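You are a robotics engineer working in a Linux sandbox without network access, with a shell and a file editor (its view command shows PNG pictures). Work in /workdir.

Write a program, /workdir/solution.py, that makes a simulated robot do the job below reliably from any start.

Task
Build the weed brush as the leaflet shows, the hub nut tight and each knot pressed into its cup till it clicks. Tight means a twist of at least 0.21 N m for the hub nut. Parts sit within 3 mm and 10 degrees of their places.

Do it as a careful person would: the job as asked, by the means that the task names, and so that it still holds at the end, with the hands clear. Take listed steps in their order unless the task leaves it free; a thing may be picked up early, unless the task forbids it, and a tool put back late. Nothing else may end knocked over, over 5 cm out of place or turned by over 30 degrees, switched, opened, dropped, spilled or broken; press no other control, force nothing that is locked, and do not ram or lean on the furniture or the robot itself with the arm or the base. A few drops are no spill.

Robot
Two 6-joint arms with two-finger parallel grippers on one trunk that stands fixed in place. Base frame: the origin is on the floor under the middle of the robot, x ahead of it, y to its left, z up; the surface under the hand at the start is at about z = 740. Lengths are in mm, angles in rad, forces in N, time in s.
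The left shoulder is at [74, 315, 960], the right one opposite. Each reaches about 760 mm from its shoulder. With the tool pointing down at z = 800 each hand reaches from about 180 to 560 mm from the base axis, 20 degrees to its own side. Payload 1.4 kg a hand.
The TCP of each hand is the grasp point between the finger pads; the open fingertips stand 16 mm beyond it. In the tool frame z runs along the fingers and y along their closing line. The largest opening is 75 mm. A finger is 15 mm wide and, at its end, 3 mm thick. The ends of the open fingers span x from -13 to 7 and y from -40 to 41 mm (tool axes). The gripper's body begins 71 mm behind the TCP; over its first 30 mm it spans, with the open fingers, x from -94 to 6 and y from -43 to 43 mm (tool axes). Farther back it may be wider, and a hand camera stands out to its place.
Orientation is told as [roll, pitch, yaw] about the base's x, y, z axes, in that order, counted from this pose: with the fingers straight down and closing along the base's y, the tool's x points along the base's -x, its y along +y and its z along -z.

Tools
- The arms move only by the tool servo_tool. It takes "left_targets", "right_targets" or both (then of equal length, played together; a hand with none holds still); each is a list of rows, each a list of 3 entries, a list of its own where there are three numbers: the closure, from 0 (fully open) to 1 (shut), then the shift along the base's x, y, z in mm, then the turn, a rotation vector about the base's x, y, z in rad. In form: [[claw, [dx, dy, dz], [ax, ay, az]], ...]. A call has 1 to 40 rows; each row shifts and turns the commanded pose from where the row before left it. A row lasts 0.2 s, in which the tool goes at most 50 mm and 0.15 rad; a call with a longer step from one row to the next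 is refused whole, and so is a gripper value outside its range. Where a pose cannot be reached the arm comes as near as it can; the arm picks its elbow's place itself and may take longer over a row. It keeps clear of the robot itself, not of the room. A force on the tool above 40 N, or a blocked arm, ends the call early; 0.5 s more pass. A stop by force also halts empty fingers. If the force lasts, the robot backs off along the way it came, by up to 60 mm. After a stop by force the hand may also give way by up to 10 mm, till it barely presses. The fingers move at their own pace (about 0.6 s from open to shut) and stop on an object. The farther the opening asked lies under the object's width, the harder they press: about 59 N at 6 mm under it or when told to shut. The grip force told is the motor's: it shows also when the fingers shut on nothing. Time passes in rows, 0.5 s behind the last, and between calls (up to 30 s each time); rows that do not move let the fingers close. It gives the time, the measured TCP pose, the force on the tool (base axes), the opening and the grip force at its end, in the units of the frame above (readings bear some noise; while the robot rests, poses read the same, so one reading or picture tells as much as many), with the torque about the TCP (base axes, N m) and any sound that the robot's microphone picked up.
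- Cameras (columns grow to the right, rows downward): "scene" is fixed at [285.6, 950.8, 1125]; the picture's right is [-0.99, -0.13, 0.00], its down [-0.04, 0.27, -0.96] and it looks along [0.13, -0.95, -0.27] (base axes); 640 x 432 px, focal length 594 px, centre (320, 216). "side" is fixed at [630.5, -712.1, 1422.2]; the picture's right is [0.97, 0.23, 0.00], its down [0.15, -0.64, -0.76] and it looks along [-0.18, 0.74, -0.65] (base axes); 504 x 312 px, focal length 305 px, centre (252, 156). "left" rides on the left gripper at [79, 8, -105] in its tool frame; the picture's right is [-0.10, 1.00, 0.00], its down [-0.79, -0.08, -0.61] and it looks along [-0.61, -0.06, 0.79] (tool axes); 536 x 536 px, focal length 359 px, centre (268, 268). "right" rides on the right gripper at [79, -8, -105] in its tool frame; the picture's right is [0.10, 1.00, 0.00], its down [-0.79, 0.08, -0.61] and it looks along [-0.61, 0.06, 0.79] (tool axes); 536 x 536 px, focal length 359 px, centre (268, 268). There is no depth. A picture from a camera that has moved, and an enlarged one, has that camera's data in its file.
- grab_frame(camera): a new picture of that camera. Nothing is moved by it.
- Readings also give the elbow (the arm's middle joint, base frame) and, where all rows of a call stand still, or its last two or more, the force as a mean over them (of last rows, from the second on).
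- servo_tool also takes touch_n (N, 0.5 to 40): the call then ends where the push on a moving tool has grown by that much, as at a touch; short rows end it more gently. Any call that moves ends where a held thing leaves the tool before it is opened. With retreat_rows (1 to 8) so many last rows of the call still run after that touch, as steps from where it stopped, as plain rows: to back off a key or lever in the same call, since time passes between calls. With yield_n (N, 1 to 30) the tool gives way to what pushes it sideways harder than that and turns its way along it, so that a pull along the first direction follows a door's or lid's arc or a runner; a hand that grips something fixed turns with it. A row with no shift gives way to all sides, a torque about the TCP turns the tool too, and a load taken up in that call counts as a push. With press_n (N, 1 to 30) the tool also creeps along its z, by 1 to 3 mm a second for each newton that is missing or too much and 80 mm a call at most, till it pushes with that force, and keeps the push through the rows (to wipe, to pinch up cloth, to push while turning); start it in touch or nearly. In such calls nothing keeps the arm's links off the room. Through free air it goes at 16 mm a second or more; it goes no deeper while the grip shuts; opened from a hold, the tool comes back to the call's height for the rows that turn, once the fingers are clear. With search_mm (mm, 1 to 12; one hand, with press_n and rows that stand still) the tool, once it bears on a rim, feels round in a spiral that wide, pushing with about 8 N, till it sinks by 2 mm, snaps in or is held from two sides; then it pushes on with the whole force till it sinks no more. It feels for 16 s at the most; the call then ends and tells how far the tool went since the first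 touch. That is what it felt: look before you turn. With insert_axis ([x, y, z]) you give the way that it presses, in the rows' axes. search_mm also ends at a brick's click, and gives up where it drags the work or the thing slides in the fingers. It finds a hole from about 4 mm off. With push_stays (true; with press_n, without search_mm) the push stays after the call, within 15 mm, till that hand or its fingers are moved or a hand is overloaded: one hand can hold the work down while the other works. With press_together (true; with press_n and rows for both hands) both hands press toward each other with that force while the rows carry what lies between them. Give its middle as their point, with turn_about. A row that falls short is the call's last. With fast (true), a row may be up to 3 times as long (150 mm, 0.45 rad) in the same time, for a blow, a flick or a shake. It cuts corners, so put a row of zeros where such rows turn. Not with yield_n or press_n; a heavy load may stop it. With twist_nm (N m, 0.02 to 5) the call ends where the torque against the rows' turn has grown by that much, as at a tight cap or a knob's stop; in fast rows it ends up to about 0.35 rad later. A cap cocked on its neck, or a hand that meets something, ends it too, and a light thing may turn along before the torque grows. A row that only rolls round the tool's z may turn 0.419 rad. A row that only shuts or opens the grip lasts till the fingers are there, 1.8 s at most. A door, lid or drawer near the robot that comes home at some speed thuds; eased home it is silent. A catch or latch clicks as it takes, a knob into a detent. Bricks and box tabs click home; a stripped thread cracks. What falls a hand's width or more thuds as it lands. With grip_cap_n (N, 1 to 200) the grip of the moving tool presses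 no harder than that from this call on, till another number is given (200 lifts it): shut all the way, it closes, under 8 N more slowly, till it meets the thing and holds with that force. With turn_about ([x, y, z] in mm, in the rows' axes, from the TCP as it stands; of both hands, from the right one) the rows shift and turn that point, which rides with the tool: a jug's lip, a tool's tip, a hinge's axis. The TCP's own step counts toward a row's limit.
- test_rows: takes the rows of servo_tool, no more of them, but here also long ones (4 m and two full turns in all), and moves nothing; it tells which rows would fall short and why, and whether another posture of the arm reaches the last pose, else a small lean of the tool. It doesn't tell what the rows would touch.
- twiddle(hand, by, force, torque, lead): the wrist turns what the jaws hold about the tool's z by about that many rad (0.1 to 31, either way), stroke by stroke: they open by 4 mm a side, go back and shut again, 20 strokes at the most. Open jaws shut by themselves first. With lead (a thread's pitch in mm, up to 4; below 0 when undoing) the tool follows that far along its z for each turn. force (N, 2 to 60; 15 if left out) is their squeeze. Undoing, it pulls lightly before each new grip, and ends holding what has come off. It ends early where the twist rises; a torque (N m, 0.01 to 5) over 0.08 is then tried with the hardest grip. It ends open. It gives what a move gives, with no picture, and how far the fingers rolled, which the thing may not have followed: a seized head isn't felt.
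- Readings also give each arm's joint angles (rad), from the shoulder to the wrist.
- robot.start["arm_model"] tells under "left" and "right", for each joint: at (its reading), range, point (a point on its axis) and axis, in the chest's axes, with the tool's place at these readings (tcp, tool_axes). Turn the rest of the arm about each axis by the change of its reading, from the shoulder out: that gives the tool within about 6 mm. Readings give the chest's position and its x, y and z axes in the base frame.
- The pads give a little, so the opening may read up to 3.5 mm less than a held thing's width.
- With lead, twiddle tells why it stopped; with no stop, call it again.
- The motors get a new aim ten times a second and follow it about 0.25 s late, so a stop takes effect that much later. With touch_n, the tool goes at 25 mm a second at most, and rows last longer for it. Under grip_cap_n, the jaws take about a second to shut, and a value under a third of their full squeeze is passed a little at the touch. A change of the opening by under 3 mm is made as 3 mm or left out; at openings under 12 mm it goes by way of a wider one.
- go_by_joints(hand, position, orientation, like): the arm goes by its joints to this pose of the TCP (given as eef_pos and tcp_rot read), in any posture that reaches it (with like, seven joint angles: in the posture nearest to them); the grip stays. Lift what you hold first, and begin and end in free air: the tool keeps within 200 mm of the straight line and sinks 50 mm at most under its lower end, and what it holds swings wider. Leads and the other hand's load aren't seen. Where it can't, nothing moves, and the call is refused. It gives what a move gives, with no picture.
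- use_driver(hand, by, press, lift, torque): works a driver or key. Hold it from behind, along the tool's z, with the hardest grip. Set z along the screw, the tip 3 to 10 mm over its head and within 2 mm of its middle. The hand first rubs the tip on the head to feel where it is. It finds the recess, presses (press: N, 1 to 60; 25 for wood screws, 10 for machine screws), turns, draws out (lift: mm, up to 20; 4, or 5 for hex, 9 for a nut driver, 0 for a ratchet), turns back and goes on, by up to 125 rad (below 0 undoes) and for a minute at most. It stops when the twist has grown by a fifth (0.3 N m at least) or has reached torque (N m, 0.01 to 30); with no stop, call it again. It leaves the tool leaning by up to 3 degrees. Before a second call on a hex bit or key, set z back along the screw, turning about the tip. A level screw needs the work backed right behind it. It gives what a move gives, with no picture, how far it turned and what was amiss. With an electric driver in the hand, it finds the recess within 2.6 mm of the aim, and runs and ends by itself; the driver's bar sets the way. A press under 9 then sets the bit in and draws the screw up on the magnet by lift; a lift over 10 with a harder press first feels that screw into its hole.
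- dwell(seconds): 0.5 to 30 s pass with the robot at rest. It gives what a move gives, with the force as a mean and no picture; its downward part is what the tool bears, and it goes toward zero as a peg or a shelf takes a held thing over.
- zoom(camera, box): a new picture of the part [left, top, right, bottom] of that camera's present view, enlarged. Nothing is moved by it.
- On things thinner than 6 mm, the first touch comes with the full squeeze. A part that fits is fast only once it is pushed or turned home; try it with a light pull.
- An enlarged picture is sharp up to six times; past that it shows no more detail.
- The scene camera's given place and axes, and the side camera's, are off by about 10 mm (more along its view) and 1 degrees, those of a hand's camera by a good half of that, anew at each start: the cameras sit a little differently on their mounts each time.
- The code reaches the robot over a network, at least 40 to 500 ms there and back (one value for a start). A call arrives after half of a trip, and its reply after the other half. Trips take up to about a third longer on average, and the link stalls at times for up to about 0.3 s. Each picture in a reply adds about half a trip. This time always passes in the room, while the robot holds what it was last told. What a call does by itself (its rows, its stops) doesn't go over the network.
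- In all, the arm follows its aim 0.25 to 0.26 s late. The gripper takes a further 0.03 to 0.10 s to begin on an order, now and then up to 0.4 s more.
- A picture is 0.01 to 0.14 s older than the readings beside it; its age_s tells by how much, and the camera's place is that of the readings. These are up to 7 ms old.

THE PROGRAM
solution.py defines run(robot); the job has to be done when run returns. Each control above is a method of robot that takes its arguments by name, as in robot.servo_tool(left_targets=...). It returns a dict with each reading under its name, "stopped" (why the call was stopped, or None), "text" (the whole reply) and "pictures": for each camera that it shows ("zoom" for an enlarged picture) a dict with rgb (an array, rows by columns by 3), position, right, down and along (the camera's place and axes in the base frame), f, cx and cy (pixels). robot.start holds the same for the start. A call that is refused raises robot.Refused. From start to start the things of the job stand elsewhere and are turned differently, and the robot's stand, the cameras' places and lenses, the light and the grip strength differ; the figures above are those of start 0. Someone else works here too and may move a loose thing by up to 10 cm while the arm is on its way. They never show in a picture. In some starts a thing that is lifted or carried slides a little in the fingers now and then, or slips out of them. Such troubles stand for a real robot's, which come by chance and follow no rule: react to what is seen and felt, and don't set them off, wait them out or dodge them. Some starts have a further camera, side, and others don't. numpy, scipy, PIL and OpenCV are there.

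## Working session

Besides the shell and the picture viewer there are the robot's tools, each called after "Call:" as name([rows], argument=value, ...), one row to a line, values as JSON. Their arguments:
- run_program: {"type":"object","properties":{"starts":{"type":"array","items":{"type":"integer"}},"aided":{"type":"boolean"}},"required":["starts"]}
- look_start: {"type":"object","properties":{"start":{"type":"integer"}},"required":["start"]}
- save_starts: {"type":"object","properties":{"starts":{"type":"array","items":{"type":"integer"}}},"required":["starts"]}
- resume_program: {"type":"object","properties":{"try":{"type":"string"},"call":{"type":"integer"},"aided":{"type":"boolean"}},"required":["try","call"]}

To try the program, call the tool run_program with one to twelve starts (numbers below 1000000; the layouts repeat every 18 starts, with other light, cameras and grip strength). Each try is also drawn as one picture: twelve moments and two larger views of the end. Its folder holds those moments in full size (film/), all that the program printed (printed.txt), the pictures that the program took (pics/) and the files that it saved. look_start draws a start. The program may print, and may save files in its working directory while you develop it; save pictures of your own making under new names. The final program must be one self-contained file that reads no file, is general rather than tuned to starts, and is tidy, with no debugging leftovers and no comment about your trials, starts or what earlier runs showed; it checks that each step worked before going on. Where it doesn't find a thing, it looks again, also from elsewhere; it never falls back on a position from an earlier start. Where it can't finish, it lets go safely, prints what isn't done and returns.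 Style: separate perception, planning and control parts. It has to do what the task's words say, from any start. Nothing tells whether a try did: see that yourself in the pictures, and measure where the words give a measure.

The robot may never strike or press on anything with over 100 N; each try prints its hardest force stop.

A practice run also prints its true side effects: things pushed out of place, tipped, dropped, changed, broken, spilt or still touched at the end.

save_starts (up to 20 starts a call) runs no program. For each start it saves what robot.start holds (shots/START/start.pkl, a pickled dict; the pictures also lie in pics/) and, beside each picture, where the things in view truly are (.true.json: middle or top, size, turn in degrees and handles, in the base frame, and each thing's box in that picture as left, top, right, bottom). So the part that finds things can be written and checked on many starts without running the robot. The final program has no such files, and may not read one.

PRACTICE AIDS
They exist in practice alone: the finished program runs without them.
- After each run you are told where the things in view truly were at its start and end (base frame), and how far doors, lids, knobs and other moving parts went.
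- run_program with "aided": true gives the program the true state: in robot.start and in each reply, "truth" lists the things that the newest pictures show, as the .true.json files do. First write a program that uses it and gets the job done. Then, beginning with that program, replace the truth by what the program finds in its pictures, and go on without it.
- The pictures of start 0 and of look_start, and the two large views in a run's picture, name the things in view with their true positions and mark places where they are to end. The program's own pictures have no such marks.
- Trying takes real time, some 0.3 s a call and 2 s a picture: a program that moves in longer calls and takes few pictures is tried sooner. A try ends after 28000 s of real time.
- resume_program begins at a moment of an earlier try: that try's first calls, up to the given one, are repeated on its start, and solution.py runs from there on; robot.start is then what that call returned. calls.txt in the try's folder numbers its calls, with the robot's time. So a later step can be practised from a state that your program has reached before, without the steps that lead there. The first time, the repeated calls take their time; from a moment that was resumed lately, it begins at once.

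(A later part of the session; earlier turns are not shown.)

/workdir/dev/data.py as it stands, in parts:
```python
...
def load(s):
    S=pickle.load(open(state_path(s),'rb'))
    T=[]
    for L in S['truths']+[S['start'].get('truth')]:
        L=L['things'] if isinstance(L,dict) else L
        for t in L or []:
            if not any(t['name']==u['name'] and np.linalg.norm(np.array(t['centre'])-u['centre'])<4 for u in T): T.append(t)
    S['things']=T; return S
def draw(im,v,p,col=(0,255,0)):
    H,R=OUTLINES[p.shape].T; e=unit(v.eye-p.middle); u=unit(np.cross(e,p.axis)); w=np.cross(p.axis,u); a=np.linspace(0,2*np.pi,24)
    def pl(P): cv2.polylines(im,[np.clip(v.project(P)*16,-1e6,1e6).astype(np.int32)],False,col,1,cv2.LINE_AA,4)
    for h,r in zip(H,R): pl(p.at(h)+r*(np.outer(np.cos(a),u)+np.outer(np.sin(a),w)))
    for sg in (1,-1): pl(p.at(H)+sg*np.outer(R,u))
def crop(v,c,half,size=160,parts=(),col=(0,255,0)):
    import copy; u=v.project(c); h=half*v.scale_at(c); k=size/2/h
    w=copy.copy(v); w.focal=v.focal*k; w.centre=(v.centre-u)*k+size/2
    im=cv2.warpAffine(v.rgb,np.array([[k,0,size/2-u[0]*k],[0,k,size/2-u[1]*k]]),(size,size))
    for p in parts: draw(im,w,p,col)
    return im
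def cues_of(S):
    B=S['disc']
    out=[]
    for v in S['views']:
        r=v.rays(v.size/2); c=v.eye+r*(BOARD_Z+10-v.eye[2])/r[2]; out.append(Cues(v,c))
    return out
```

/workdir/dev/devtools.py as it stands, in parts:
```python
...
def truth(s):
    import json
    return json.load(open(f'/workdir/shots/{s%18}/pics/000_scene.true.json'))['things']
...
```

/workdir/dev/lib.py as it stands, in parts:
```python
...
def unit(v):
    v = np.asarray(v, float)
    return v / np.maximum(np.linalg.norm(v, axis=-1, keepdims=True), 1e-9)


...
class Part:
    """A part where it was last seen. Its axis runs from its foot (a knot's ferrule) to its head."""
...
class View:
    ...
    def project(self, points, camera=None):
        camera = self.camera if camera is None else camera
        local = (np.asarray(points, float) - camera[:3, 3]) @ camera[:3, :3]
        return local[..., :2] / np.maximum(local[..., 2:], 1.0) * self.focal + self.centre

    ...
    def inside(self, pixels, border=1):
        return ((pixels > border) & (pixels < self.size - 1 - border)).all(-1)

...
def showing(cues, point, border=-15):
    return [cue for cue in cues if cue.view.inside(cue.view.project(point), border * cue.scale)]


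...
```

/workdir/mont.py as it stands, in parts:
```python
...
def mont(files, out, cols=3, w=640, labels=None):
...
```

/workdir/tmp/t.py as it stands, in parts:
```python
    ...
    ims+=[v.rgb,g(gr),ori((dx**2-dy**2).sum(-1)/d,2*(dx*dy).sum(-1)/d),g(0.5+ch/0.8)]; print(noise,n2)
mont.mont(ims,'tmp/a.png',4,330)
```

```bash
cd /workdir && cat src/60_control.py src/80_job.py dev/devtools.py dev/data.py tmp/det.py build.py py mont.py solution.py
```

```text
# ======================================================================================
# Control: moving the hands and taking pictures
# ======================================================================================

STILL = [0.0, 0.0, 0.0]
FRICTION_LAG = np.array([0.07, 0.32, 0.19, 0.11, 0.03, 0.18]) * DEG


class Rig:
    """The robot, its latest readings and its two hands."""

    def __init__(self, robot):
        self.robot, self.reply = robot, robot.start
        self.hands = {name: Hand(self, name) for name in HANDS}

    def servo(self, rows, **options):
        """Plays rows, given by hand name, in as many calls as they need."""
        length = max(len(part) for part in rows.values())
        for first in range(0, length, 40):
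            targets = {name + "_targets": (part + [[part[-1][0], STILL, STILL]] * (length - len(part)))[first:first + 40]
                       for name, part in rows.items()}
            self.reply = self.robot.servo_tool(**targets, **options)
            if self.reply["stopped"]:
                break
        return self.reply

    def wait(self, seconds):
        self.reply = self.robot.dwell(seconds=seconds)


class Hand:
    """One arm, commanded in true poses."""

    def __init__(self, rig, name):
        self.rig, self.name = rig, name
        self.model = ArmModel(name, rig.reply)
        self.closure = 0.0
        self.lag = np.zeros(6)

    def reading(self, key):
        return self.rig.reply[f"{self.name}_{key}"]

    @property
    def angles(self):
        return self.model.linkage.solve(told_tool(self.rig.reply, self.name))

    @property
    def tool(self):
        return self.model.true_tool(self.angles)

    @property
    def opening(self):
        return self.reading("grip_width")

    def led(self, path):
        """A path with each joint aimed ahead by as much as friction makes it trail."""
        lags = [self.lag]
        for step in np.diff(path, axis=0):
            lags.append(np.clip(lags[-1] + 4 * step, -FRICTION_LAG, FRICTION_LAG))
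        self.lag = lags[-1]
        return path + lags

    def rows(self, path, speed=1.0):
        """Eased rows along a fine path of joint readings that begins where the arm is."""
        linkage = self.model.linkage
        poses = linkage.forward(path)
        turns = np.linalg.norm(turn_vector(poses[1:, :3, :3] @ poses[:-1, :3, :3].transpose(0, 2, 1)), axis=1)
        shifts = np.linalg.norm(np.diff(poses[:, :3, 3], axis=0), axis=1)
        effort = np.max([shifts / 42, turns / 0.14, np.abs(np.diff(path, axis=0)).max(1) / (9 * DEG)], axis=0)
        effort = np.r_[0, np.cumsum(effort / speed + 1e-6)]
        count = int(np.ceil(effort[-1]))
        while True:
            pace = np.minimum(np.minimum(0.5 * (1 + np.arange(count)), 0.3 * (count - np.arange(count))), 1)
            if pace.sum() >= effort[-1]:
                break
            count += 1
        stops = np.r_[0, np.cumsum(pace)] * effort[-1] / pace.sum()
        poses = linkage.forward(self.led(np.stack([np.interp(stops, effort, joint) for joint in path.T], 1)))
        return [[self.closure, (b[:3, 3] - a[:3, 3]).tolist(), turn_vector(b[:3, :3] @ a[:3, :3].T).tolist()]
                for a, b in zip(poses, poses[1:])]

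    def follow(self, path, speed=1.0, rest=0, **options):
        return self.rig.servo({self.name: self.rows(path, speed) + [[self.closure, STILL, STILL]] * rest}, **options)

    def swing_path(self, *goals):
        """Joint readings along straight runs in joint space through true poses."""
        corners = [self.angles] + [self.model.angles_for(goal) for goal in goals]
        return np.concatenate([np.linspace(a, b, 25) for a, b in zip(corners, corners[1:])])

    def line_path(self, *goals):
        """Joint readings along straight lines of the TCP through true poses."""
        corners = [self.tool] + list(goals)
        path = self.model.angles_for(np.concatenate([poses_between(a, b, 25) for a, b in zip(corners, corners[1:])]))
        return path + (self.angles - path[0]) * np.linspace(1, 0, len(path))[:, None]

    def swing(self, *goals, **options):
        return self.follow(self.swing_path(*goals), **options)

    def line(self, *goals, **options):
        return self.follow(self.line_path(*goals), **options)

    def settle(self, goal, tolerance=0.8, tries=3):
        """Takes out what the soft joints have left between the tool and its goal."""
        for attempt in range(tries):
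            tool = self.tool
            turned = np.linalg.norm(turn_vector(goal[:3, :3] @ tool[:3, :3].T))
            if np.linalg.norm(goal[:3, 3] - tool[:3, 3]) < tolerance and turned < tolerance * DEG:
                break
            self.line(poses_between(tool, goal, 11)[10 if attempt == 0 else 7])

    def set_opening(self, width):
        """The opening that the next rows ask for."""
        self.closure = float(np.clip(1 - width / FULL_OPENING, 0, 1))

    def grip(self, width, **options):
        self.set_opening(width)
        return self.rig.servo({self.name: [[self.closure, STILL, STILL]] * 2}, **options)

    def look(self):
        picture = self.rig.robot.grab_frame(camera=self.name)["pictures"][self.name]
        return View(picture, self.model, self.opening)

    def look_closely(self, points, margin):
        """An enlarged picture that holds points, with a margin in mm round them."""
        view = View(self.rig.robot.start["pictures"][self.name], self.model, self.opening)
        view.place(self.tool @ self.model.mount)
        points = np.reshape(points, (-1, 3))
        pixels = view.project(points)
        spare = margin * max(view.scale_at(point) for point in points)
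        half = np.clip(np.ptp(pixels, axis=0).max() / 2 + spare, view.size[0] / 12, view.size[0] / 2)
        middle = np.clip((pixels.min(0) + pixels.max(0)) / 2, half, view.size - half)
        box = [int(round(edge)) for edge in np.r_[middle - half, middle + half]]
        return View(self.rig.robot.zoom(camera=self.name, box=box)["pictures"]["zoom"], self.model, self.opening)


# ======================================================================================
# The job
# ======================================================================================

class Trouble(Exception):
    """A step that did not work out."""


class Job:
    def __init__(self, robot):
        self.rig = Rig(robot)
        self.hands = self.rig.hands
        self.models = {name: hand.model for name, hand in self.hands.items()}
        self.disc = None
        self.finger_mounts, self.sightings = {}, []

    def rest_both(self):
        for hand in self.hands.values():
            hand.set_opening(FULL_OPENING)
        self.rig.servo({name: hand.rows(hand.swing_path(rest_pose(hand.model))) for name, hand in self.hands.items()})

    def seek_disc(self, hand):
        """Looks along the bench, from high up, until the disc shows."""
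        for x, y in itertools.product((480, 400, 580), (0, 150, -150)):
            spot = np.array([x, y, BOARD_Z])
            poses = [aimed_pose(hand.model, spot, 430, lean * DEG) for lean in range(5, 50, 5)]
            reachable = [tool for tool in poses if hand.model.slack(tool) > 5 * DEG]
            if reachable:
                hand.swing(reachable[0], rest=2)
                view = hand.look()
                found = find_disc(view, spot)
                if found:
                    return view, found[0]
        raise Trouble("the disc is not to be seen")

    def calibrate(self):
        """Finds the disc and learns from it, and from the fingers, where the hands truly are."""
        views = []
        for name, hand in self.hands.items():
            view, self.disc = self.seek_disc(hand)
            own = [view]
            for tool in calibration_poses(hand.model, self.disc[:3, 3]):
                hand.swing(tool, rest=2)
                own.append(hand.look())
            hand.swing(shifted(hand.tool, 50 * UP), rest_pose(hand.model))
            hand.model.mount = self.finger_mounts[name] = fit_mount(own)
            views += own
        placed = []
        for view in views:
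            view.place()
            found = find_disc(view, self.disc[:3, 3], half=220)
            if found:
                view.place(self.disc @ inverse(found[0]) @ found[1])
                if sight_board(view, self.disc, marks=range(len(CUPS))):
                    placed.append(view)
        for name in HANDS:
            if sum(view.model.hand == name for view in placed) < 4:
                raise Trouble(f"the {name} camera does not show the disc well enough")
        self.board = face_board(placed[::2], self.disc)
        self.sightings = list(filter(None, (sight_board(view, self.board) for view in placed)))
        self.board = calibrate(self.models, self.finger_mounts, self.sightings, self.board)

    def survey(self):
        """Overlapping pictures of the whole board."""
        views = []
        for name, hand in self.hands.items():
            for spot in survey_spots(name, self.board):
                tool = viewing_pose(hand.model, spot, 280)
                if tool is not None:
                    hand.swing(tool, rest=3)
                    views.append(hand.look_closely(spot, 125))
            hand.swing(rest_pose(hand.model))
        return views

    def refine_calibration(self, views):
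        for view in views:
            align_with_racks(view, self.board)
            self.sightings += filter(None, [sight_board(view, self.board, reach=5)])
        self.disc = self.board = calibrate(self.models, self.finger_mounts, self.sightings, self.board)
        for view in views:
            view.place()
import sys,pickle,time,os,glob,traceback
sys.path.insert(0,'/workdir'); sys.path.insert(0,'/workdir/dev')
import numpy as np, cv2
import lib
from lib import *
np.set_printoptions(precision=2,suppress=True,linewidth=220)
class Recorder:
    "wraps the robot; logs calls compactly to out.txt"
    def __init__(s,robot): s.r=robot; s.start=robot.start; s.Refused=robot.Refused; s.n=0; s.t0=time.time()
    def __getattr__(s,name):
        def f(**k):
            r=getattr(s.r,name)(**k); s.n+=1
            if 'time_s' in r:
                hs=[h for h in HANDS if h+'_targets' in k or k.get('hand')==h]
                extra=[l for l in r['text'].split('\n') if not l.startswith(('left_','right_','chest','time_s','left joints','right joints'))]
                o={a:b for a,b in k.items() if not a.endswith('targets')}
                print(f"  #{s.n} t={r['time_s']}",name if name!='servo_tool' else '',*[f"{h[0]}[{len(k.get(h+'_targets',[]))}] p={r[h+'_eef_pos']} F={r[h+'_wrist_force']} w={r[h+'_grip_width']}/{r[h+'_finger_force']}" for h in hs],o or '',r['stopped'] or '',extra or '',flush=True)
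            return r
        return f
def begin(robot):
    sys.stdout=open('out.txt','w'); return Recorder(robot)
def save_state(job,name='state.pkl',**more):
    pickle.dump(dict(models=job.models,disc=job.disc,finger_mounts=job.finger_mounts,start=job.rig.robot.start,**more),open(name,'wb'))
def load_state(robot,path):
    S=pickle.load(open(path,'rb')); reply=robot.start; robot.start=S['start']; job=Job(robot); job.rig.reply=reply
    job.models=S['models']; job.disc=S['disc']; job.finger_mounts=S['finger_mounts']
    for n,h in job.hands.items(): h.model=job.models[n]; h.set_opening(h.opening if h.reading('finger_force')<2 else 0)
    return job,S
def scene_zoom(robot,p,half,cam='scene'):
    pic=robot.start['pictures'][cam]; C=told_camera(pic); x=(np.array(p)-C[:3,3])@C[:3,:3]; u=x[:2]/x[2]*pic['f']+[pic['cx'],pic['cy']]; s=half*pic['f']/x[2]
    H,W=pic['rgb'].shape[:2]; u=np.clip(u,[s*1.48,s],[W-s*1.48,H-s])
    return robot.zoom(camera=cam,box=[int(u[0]-s*1.48),int(u[1]-s),int(u[0]+s*1.48),int(u[1]+s)])
def truth(s):
    import json
    return json.load(open(f'/workdir/shots/{s%18}/pics/000_scene.true.json'))['things']
TRUE_BOARD={0:(505.4,30,0),1:(505.4,30,0),3:(505.4,30,0),2:(455.4,-20,0),10:(555.4,30,0)}
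def to_model(job,s):
    x,y,a=TRUE_BOARD[s%18]; return job.disc@inverse(pose(about(2,a*DEG),[x,y,771]))
def near_truth(R,p,name='knot',cam='scene'):
    "true things near a true place, from a fresh picture"
    r=R.grab_frame(camera=cam); L=r.get('truth') or []
    L=L['things'] if isinstance(L,dict) else L
    L=sorted([t for t in L if name in t['name']],key=lambda t:np.linalg.norm(np.array(t['centre'])-p))
    return {k:v for k,v in L[0].items() if k in('name','centre','yaw','tilt')} if L else None
def held(p,psi,lean=0): return pose(leaning(psi,lean*DEG),p)
def load_pic(path):
    import json; from PIL import Image
    j=json.load(open(path[:-4]+'.json')); j['rgb']=np.array(Image.open(path).convert('RGB')); return j
def padded(p,psi,lean,at=(0,0,10)):
    Rm=leaning(psi,lean*DEG); return pose(Rm,np.array(p)-Rm@at)
def rectify(v,c,half,step): return sample(v.rgb,v.project(level_grid(c,half,step)))[::-1]
import sys; sys.path.insert(0,'/workdir/dev')
from devtools import *
import mont
def state_path(s): return glob.glob(f'/workdir/runs/0[12][90]_start{s}/state.pkl')[0]
def load(s):
    S=pickle.load(open(state_path(s),'rb'))
    T=[]
    for L in S['truths']+[S['start'].get('truth')]:
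        L=L['things'] if isinstance(L,dict) else L
        for t in L or []:
            if not any(t['name']==u['name'] and np.linalg.norm(np.array(t['centre'])-u['centre'])<4 for u in T): T.append(t)
    S['things']=T; return S
def draw(im,v,p,col=(0,255,0)):
    H,R=OUTLINES[p.shape].T; e=unit(v.eye-p.middle); u=unit(np.cross(e,p.axis)); w=np.cross(p.axis,u); a=np.linspace(0,2*np.pi,24)
    def pl(P): cv2.polylines(im,[np.clip(v.project(P)*16,-1e6,1e6).astype(np.int32)],False,col,1,cv2.LINE_AA,4)
    for h,r in zip(H,R): pl(p.at(h)+r*(np.outer(np.cos(a),u)+np.outer(np.sin(a),w)))
    for sg in (1,-1): pl(p.at(H)+sg*np.outer(R,u))
def crop(v,c,half,size=160,parts=(),col=(0,255,0)):
    import copy; u=v.project(c); h=half*v.scale_at(c); k=size/2/h
    w=copy.copy(v); w.focal=v.focal*k; w.centre=(v.centre-u)*k+size/2
    im=cv2.warpAffine(v.rgb,np.array([[k,0,size/2-u[0]*k],[0,k,size/2-u[1]*k]]),(size,size))
    for p in parts: draw(im,w,p,col)
    return im
def cues_of(S):
    B=S['disc']
    out=[]
    for v in S['views']:
        r=v.rays(v.size/2); c=v.eye+r*(BOARD_Z+10-v.eye[2])/r[2]; out.append(Cues(v,c))
    return out
import sys; sys.path.insert(0,'/workdir/dev')
from data import *
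from multiprocessing import Pool
def one(s):
    cv2.setNumThreads(1)
    S=load(s); t=time.process_time(); b=Bench(S['disc']); C=cues_of(S); K=find_knots(b,C,least=0.03)
    T=[t_ for t_ in S['things'] if 'knot' in t_['name']]; TC=np.array([t_['centre'] for t_ in T])+[.8,0,.4]
    M=np.array([k.middle for k in K]); D=np.linalg.norm(M[:,None]-TC,axis=2); e=D.min(0)
    sc=np.array([k.score for k in K])
    print(s,'t=%.0f'%(time.process_time()-t),'n',len(K),'scores',sc[[0,8,15,16,17]],'next',sc[18:21],'err med %.1f max %.1f'%(np.median(e),e.max()),'miss',[(T[i]['name'][:3],[int(x) for x in T[i]["centre"]],T[i]['tilt'],float(round(e[i],1)),int(D[:,i].argmin())) for i in range(len(T)) if e[i]>2.5 or D[:,i].argmin()>17],flush=True)
    pickle.dump(K,open(f'tmp/knots{s}.pkl','wb'))
if __name__=='__main__':
    with Pool(2) as p: p.map(one,[int(a) for a in sys.argv[1:]] or range(18,36),1)
import glob,sys
txt=''.join(open(f).read() for f in sorted(glob.glob('/workdir/src/*.py')))
open('/workdir/dev/lib.py','w').write(txt)
if len(sys.argv)>1 and sys.argv[1]=='final': open('/workdir/solution.py','w').write(txt)
#!/bin/bash
cd /workdir; PYTHONPATH=/workdir/dev:/workdir:$PYTHONPATH exec python3 "$@"
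import sys, numpy as np
from PIL import Image, ImageDraw
def mont(files, out, cols=3, w=640, labels=None):
    ims=[Image.open(f).convert('RGB') if isinstance(f,str) else Image.fromarray(f) for f in files]
    ims=[i.resize((w,int(i.height*w/i.width)),Image.LANCZOS) for i in ims]
    h=max(i.height for i in ims); rows=(len(ims)+cols-1)//cols
    M=Image.new('RGB',(cols*w,rows*h))
    for k,i in enumerate(ims):
        M.paste(i,((k%cols)*w,(k//cols)*h))
        l=labels[k] if labels else (files[k][-28:] if isinstance(files[k],str) else str(k))
        ImageDraw.Draw(M).text(((k%cols)*w+3,(k//cols)*h+3),l,fill=(255,255,0))
    M.save(out)
if __name__=='__main__':
    mont(sys.argv[4:],sys.argv[1],int(sys.argv[2]),int(sys.argv[3]))
import sys; sys.path.insert(0,'/workdir/dev')
from devtools import *
def run(robot):
    R=begin(robot); job=Job(R); t=time.process_time(); TR=[]
    z=robot.zoom
    def zoom(**k):
        r=z(**k); TR.append(r.get('truth')); return r
    R.zoom=zoom
    job.rest_both(); job.calibrate(); print('first',job.board[:3,3],np.degrees(np.arctan2(job.board[1,0],job.board[0,0])),len(job.sightings))
    V=job.survey(); job.refine_calibration(V)
    print('board',job.board[:3,3],np.degrees(np.arctan2(job.board[1,0],job.board[0,0])),len(job.sightings),len(V),'cpu',time.process_time()-t)
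    for n,m in job.models.items(): print(n,m.offset/DEG,m.sag/DEG,m.mount[:3,3])
    save_state(job,sightings=job.sightings,views=V,truths=TR)
```

```bash
cd /workdir && cat > tmp/show.py <<'EOF'
import sys; sys.path.insert(0,'/workdir/dev')
from data import *
s=int(sys.argv[1]); S=load(s); K=pickle.load(open(f'tmp/knots{s}.pkl','rb'))
ims=[]
for v in [S['views'][int(i)] for i in sys.argv[2:]]:
    im=v.rgb.copy()
    for i,k in enumerate(K):
        if v.inside(v.project(k.middle)):
            draw(im,v,k,(0,255,0) if i<18 else (255,0,0)); u=v.project(k.middle); cv2.putText(im,str(i),(int(u[0]),int(u[1])),0,0.5,(255,255,0))
    ims.append(im); print(v.rgb.shape,v.focal,v.eye)
mont.mont(ims,'tmp/a.png',2,800)
for t in S['things']: print({k:v for k,v in t.items() if k!='box'})
EOF
./py tmp/show.py 18 0 3 4 7; python3 -c "
import json;d=json.load(open('/workdir/shots/0/pics/000_scene.true.json'));print(d.keys());print(d['things'][:4])"
```

```text
(536, 536, 3) 552.9 [ 328.45  378.26 1025.93]
(536, 536, 3) 554.5 [ 387.02  164.83 1017.08]
(536, 536, 3) 556.1 [ 393.03  280.13 1020.45]
(536, 536, 3) 562.6 [448.08 263.87 997.33]
{'name': 'drive hub', 'centre': [348.0, 200.0, 756.0], 'size': [43.0, 44.0, 15.0], 'yaw': -76.0, 'tilt': 0, 'foot_top_z': [749.0, 764.0]}
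{'name': 'hub nut', 'centre': [595.0, -333.0, 759.0], 'size': [30.0, 30.0, 21.0], 'yaw': -157.0, 'tilt': 0, 'foot_top_z': [749.0, 770.0]}
{'name': 'white knot', 'centre': [600.0, 222.0, 758.0], 'size': [25.0, 25.0, 61.0], 'yaw': -6.0, 'tilt': 85, 'foot_top_z': [741.0, 776.0]}
{'name': 'white knot', 'centre': [470.0, 224.0, 779.0], 'size': [25.0, 25.0, 61.0], 'yaw': 92.0, 'tilt': 0, 'foot_top_z': [749.0, 810.0]}
{'name': 'white knot', 'centre': [410.0, 337.0, 779.0], 'size': [25.0, 25.0, 61.0], 'yaw': -90.0, 'tilt': 0, 'foot_top_z': [749.0, 810.0]}
{'name': 'white knot', 'centre': [580.0, -171.0, 758.0], 'size': [25.0, 25.0, 61.0], 'yaw': 67.0, 'tilt': 85, 'foot_top_z': [741.0, 776.0]}
{'name': 'white knot', 'centre': [410.0, -221.0, 779.0], 'size': [25.0, 25.0, 61.0], 'yaw': -90.0, 'tilt': 0, 'foot_top_z': [749.0, 810.0]}
{'name': 'white knot', 'centre': [619.0, -129.0, 758.0], 'size': [25.0, 25.0, 61.0], 'yaw': -7.0, 'tilt': 85, 'foot_top_z': [741.0, 776.0]}
{'name': 'brown knot', 'centre': [552.0, 180.0, 758.0], 'size': [25.0, 25.0, 61.0], 'yaw': 50.0, 'tilt': 85, 'foot_top_z': [741.0, 776.0]}
{'name': 'brown knot', 'centre': [591.0, 357.0, 758.0], 'size': [25.0, 25.0, 61.0], 'yaw': -131.0, 'tilt': 85, 'foot_top_z': [741.0, 776.0]}
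{'name': 'brown knot', 'centre': [470.0, 337.0, 779.0], 'size': [25.0, 25.0, 61.0], 'yaw': -90.0, 'tilt': 0, 'foot_top_z': [749.0, 810.0]}
{'name': 'brown knot', 'centre': [470.0, -165.0, 779.0], 'size': [25.0, 25.0, 61.0], 'yaw': -90.0, 'tilt': 0, 'foot_top_z': [749.0, 810.0]}
{'name': 'brown knot', 'centre': [569.0, -217.0, 758.0], 'size': [25.0, 25.0, 61.0], 'yaw': 179.0, 'tilt': 85, 'foot_top_z': [741.0, 776.0]}
{'name': 'brown knot', 'centre': [353.0, -330.0, 758.0], 'size': [25.0, 25.0, 61.0], 'yaw': -70.0, 'tilt': 85, 'foot_top_z': [741.0, 776.0]}
{'name': 'black knot', 'centre': [530.0, 225.0, 779.0], 'size': [25.0, 25.0, 61.0], 'yaw': -90.0, 'tilt': 0, 'foot_top_z': [749.0, 810.0]}
{'name': 'black knot', 'centre': [530.0, 281.0, 779.0], 'size': [25.0, 25.0, 61.0], 'yaw': -90.0, 'tilt': 0, 'foot_top_z': [749.0, 810.0]}
dict_keys(['time_s', 'things'])
[{'name': 'drive hub', 'centre': [348.0, 200.0, 756.0], 'size': [43.0, 44.0, 15.0], 'yaw': -76.0, 'tilt': 0, 'foot_top_z': [749.0, 764.0], 'box': [330, 313, 362, 337]}, {'name': 'hub nut', 'centre': [595.0, -333.0, 759.0], 'size': [30.0, 30.0, 21.0], 'yaw': -157.0, 'tilt': 0, 'foot_top_z': [749.0, 770.0], 'box': [252, 206, 266, 218]}, {'name': 'white knot', 'centre': [600.0, 222.0, 758.0], 'size': [25.0, 25.0, 61.0], 'yaw': -6.0, 'tilt': 85, 'foot_top_z': [741.0, 776.0], 'box': [142, 300, 184, 333]}, {'name': 'white knot', 'centre': [470.0, 224.0, 779.0], 'size': [25.0, 25.0, 61.0], 'yaw': 92.0, 'tilt': 0, 'foot_top_z': [749.0, 810.0], 'box': [243, 287, 263, 327]}]
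```

View /workdir/tmp/a.png

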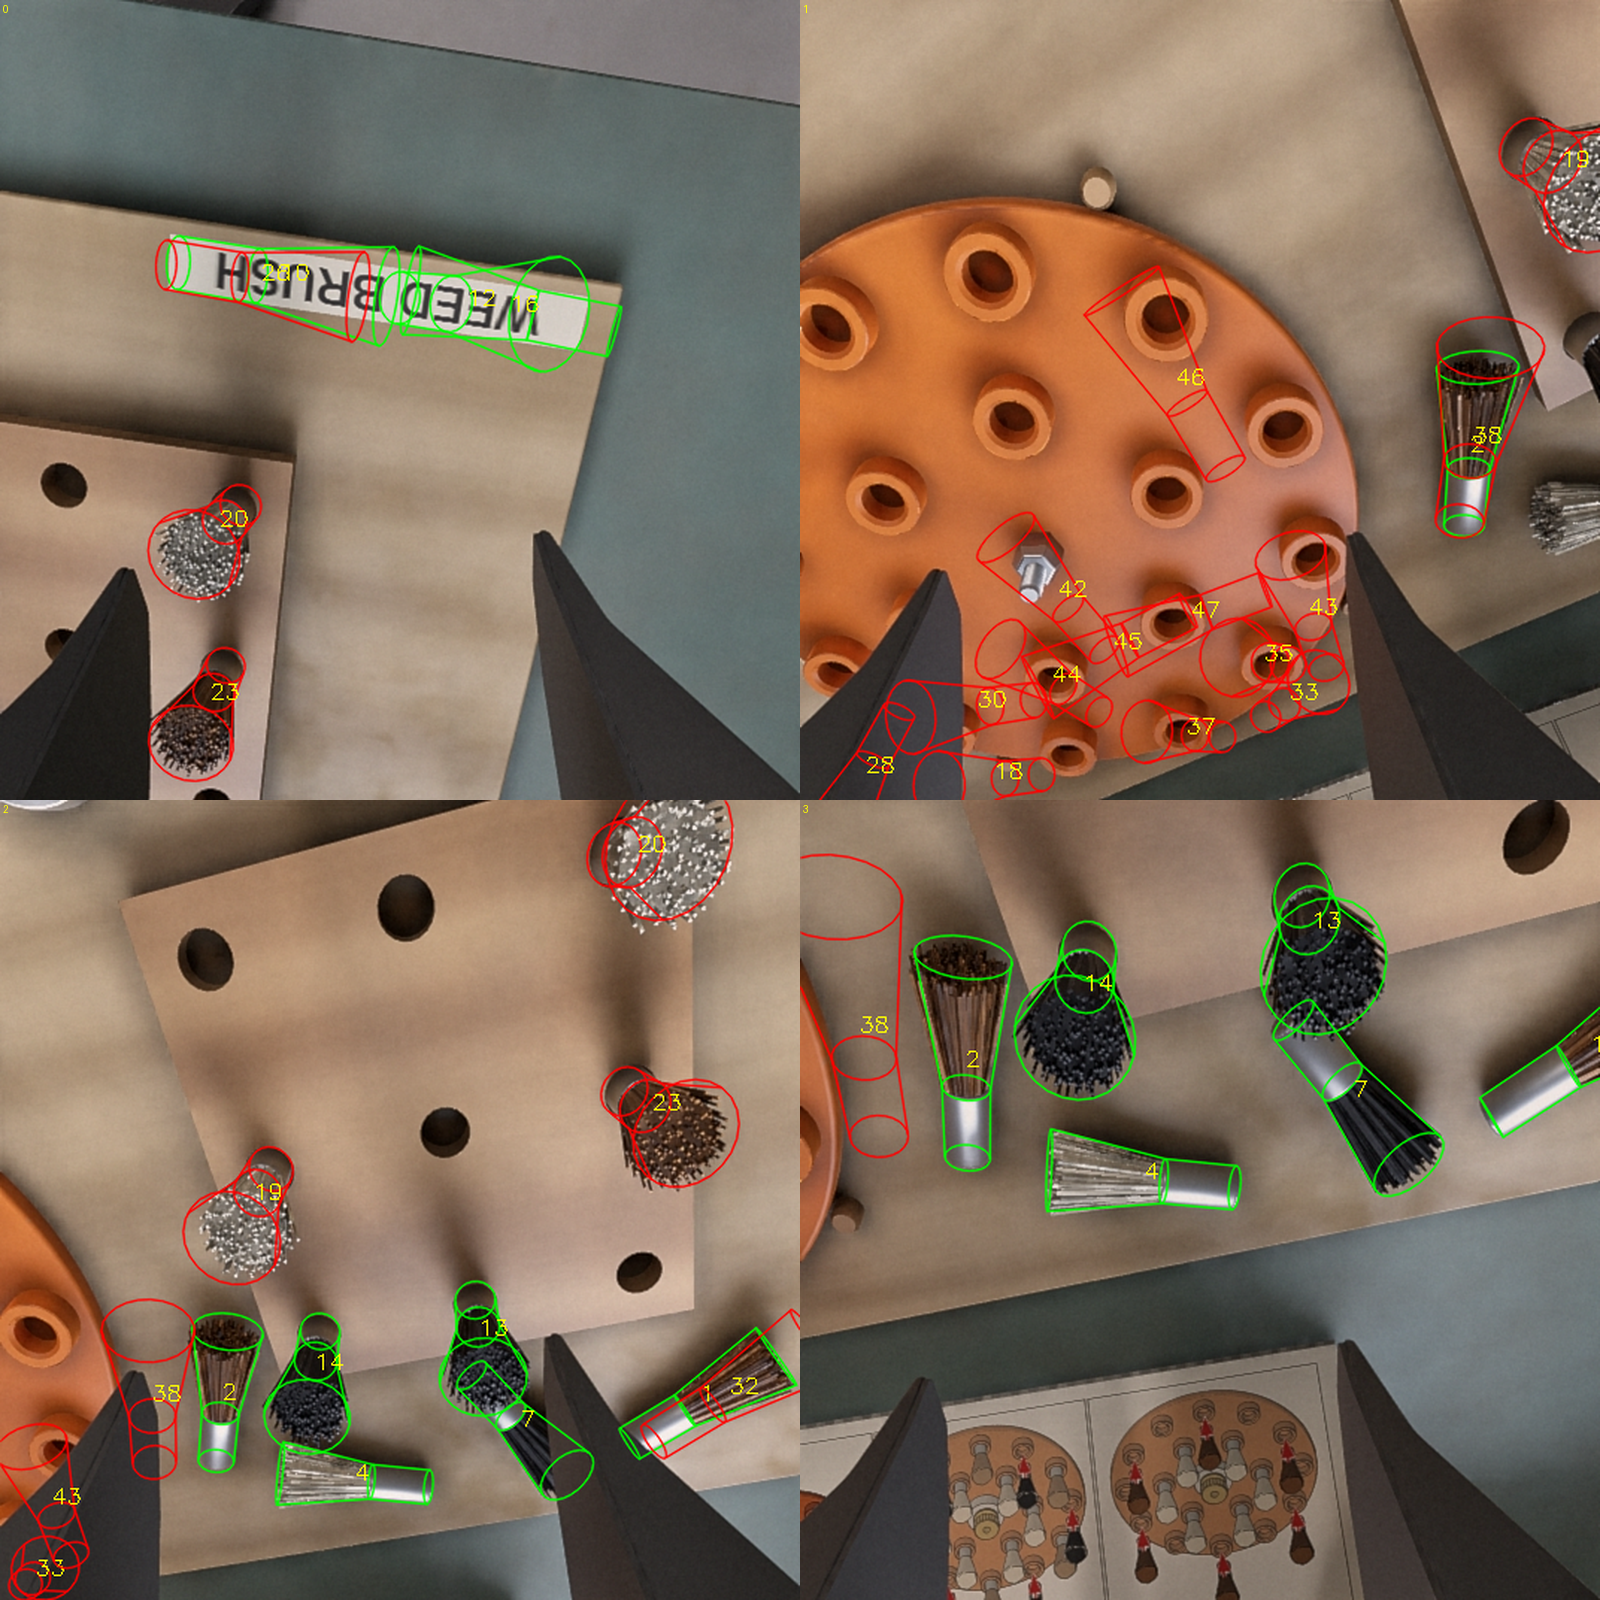

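```bash
cd /workdir && cat > tmp/t.py <<'EOF'
import sys; sys.path.insert(0,'/workdir/dev')
from data import *
from collections import Counter
C=Counter()
for s in range(18):
    for t in truth(s): C[(t['name'][-4:],t['tilt'],t['centre'][2])]+=1
print(sorted(C.items()))
for s in (18,19,20,34):
    S=load(s); K=pickle.load(open(f'tmp/knots{s}.pkl','rb'))
    M=np.array([k.middle for k in K])
    for t in S['things']:
        if 'knot' in t['name'] and t['tilt']>60:
            c=np.array(t['centre'])+[.8,0,.4]; i=np.linalg.norm(M-c,axis=1).argmin(); k=K[i]; d=M[i]-c; side=unit(np.cross(UP,k.axis))
            print(s,i,'along %.1f side %.1f up %.1f'%(d@k.axis,d@side,d[2]),'slope %.1f'%(np.arcsin(k.axis[2])/DEG),t['tilt'],'%.2f'%k.score)
EOF
./py tmp/t.py
```

```text
[((' hub', 0, 756.0), 15), ((' hub', 20, 754.0), 1), ((' hub', 21, 755.0), 1), ((' hub', 22, 755.0), 1), ((' nut', 0, 759.0), 18), (('knot', 0, 779.0), 87), (('knot', 0, 780.0), 1), (('knot', 75, 754.0), 1), (('knot', 81, 756.0), 1), (('knot', 82, 757.0), 2), (('knot', 84, 758.0), 1), (('knot', 85, 758.0), 153), (('knot', 85, 759.0), 5), (('knot', 95, 755.0), 1)]
18 4 along 0.7 side -1.6 up 2.5 slope 6.0 85 0.29
18 15 along 2.0 side 1.4 up -1.0 slope 5.0 85 0.16
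18 5 along 1.5 side -1.8 up 2.5 slope 3.3 85 0.24
18 2 along 1.7 side -0.7 up 0.6 slope 1.1 85 0.30
18 1 along 2.1 side 1.4 up 1.9 slope -1.3 85 0.30
18 0 along -0.4 side 0.0 up 1.0 slope 0.2 85 0.30
18 3 along 0.6 side -3.0 up 0.6 slope -13.2 85 0.30
19 12 along 0.4 side 0.6 up 2.1 slope 6.4 85 0.19
19 10 along 1.8 side -0.4 up -1.3 slope 6.7 85 0.20
19 5 along 0.2 side 1.4 up 1.4 slope 6.2 85 0.25
19 11 along 1.2 side -0.2 up -1.0 slope 3.7 85 0.20
19 3 along 0.2 side 0.8 up 2.0 slope 1.0 85 0.27
19 7 along 1.7 side -0.1 up 0.4 slope 5.4 85 0.23
19 9 along 0.6 side 0.1 up -0.3 slope 3.0 85 0.22
19 1 along 3.2 side -0.4 up -0.1 slope 2.4 85 0.33
20 7 along 1.0 side -1.0 up 1.0 slope 3.0 85 0.26
20 10 along 0.4 side 0.7 up -0.5 slope 4.2 85 0.25
20 13 along 2.7 side -0.4 up 2.4 slope 2.1 85 0.21
20 15 along 2.6 side -0.0 up 1.3 slope 2.6 85 0.19
20 17 along 14.4 side -6.3 up 21.8 slope 56.5 85 0.17
20 8 along -1.7 side 0.5 up 2.9 slope 3.8 85 0.26
20 0 along 0.0 side 1.4 up 4.2 slope 0.8 85 0.35
20 4 along 0.1 side 0.7 up -0.3 slope 1.8 85 0.30
20 12 along 1.2 side 0.1 up 2.6 slope 7.4 85 0.23
20 2 along 1.8 side 0.6 up 0.6 slope 1.0 85 0.34
20 1 along 0.2 side -1.9 up 0.8 slope 2.7 85 0.34
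34 21 along 3.5 side -2.4 up 2.1 slope 2.7 85 0.13
34 14 along 2.6 side 1.7 up 2.5 slope 16.0 75 0.16
34 4 along 0.8 side 0.0 up -1.2 slope 3.6 85 0.26
34 0 along 2.7 side -0.5 up 0.5 slope 0.6 85 0.34
34 6 along 2.8 side 1.4 up 1.6 slope 2.1 85 0.25
34 1 along 1.5 side -1.7 up 0.6 slope 1.6 85 0.29
34 3 along 2.3 side -0.6 up -0.3 slope -8.3 95 0.26
34 2 along 1.1 side 0.1 up -2.3 slope 5.2 85 0.27
```

```bash
cd /workdir && cat > tmp/t.py <<'EOF'
import sys; sys.path.insert(0,'/workdir/dev')
from data import *
ims=[]
for s in (18,20,23,29):
    S=load(s); C=cues_of(S); n=0
    for t in S['things']:
        if 'knot' in t['name'] and t['tilt']<10:
            c=np.array(t['centre'])+[.8,0,.4]; p=Part('knot',c-30.5*UP,UP)
            cs=showing(C,c+20*UP,20)
            if n>=3 : break
            n+=1
            for cue in (cs+cs+cs)[:3]:
                v=cue.view; ims.append(crop(v,p.at(40),32,176,[p]))
                w=__import__('copy').copy(v); L=cue.layers
                w.rgb=np.clip(np.dstack([L[...,4]*255,np.hypot(L[...,0],L[...,1])*255,np.hypot(L[...,2],L[...,3])*0+128+L[...,5]*128]),0,255).astype(np.uint8)
                ims.append(crop(w,p.at(40),32,176))
mont.mont(ims[:72],'tmp/a.png',12,140,labels=['']*72)
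EOF
./py tmp/t.py
```

```text
(no output)
```

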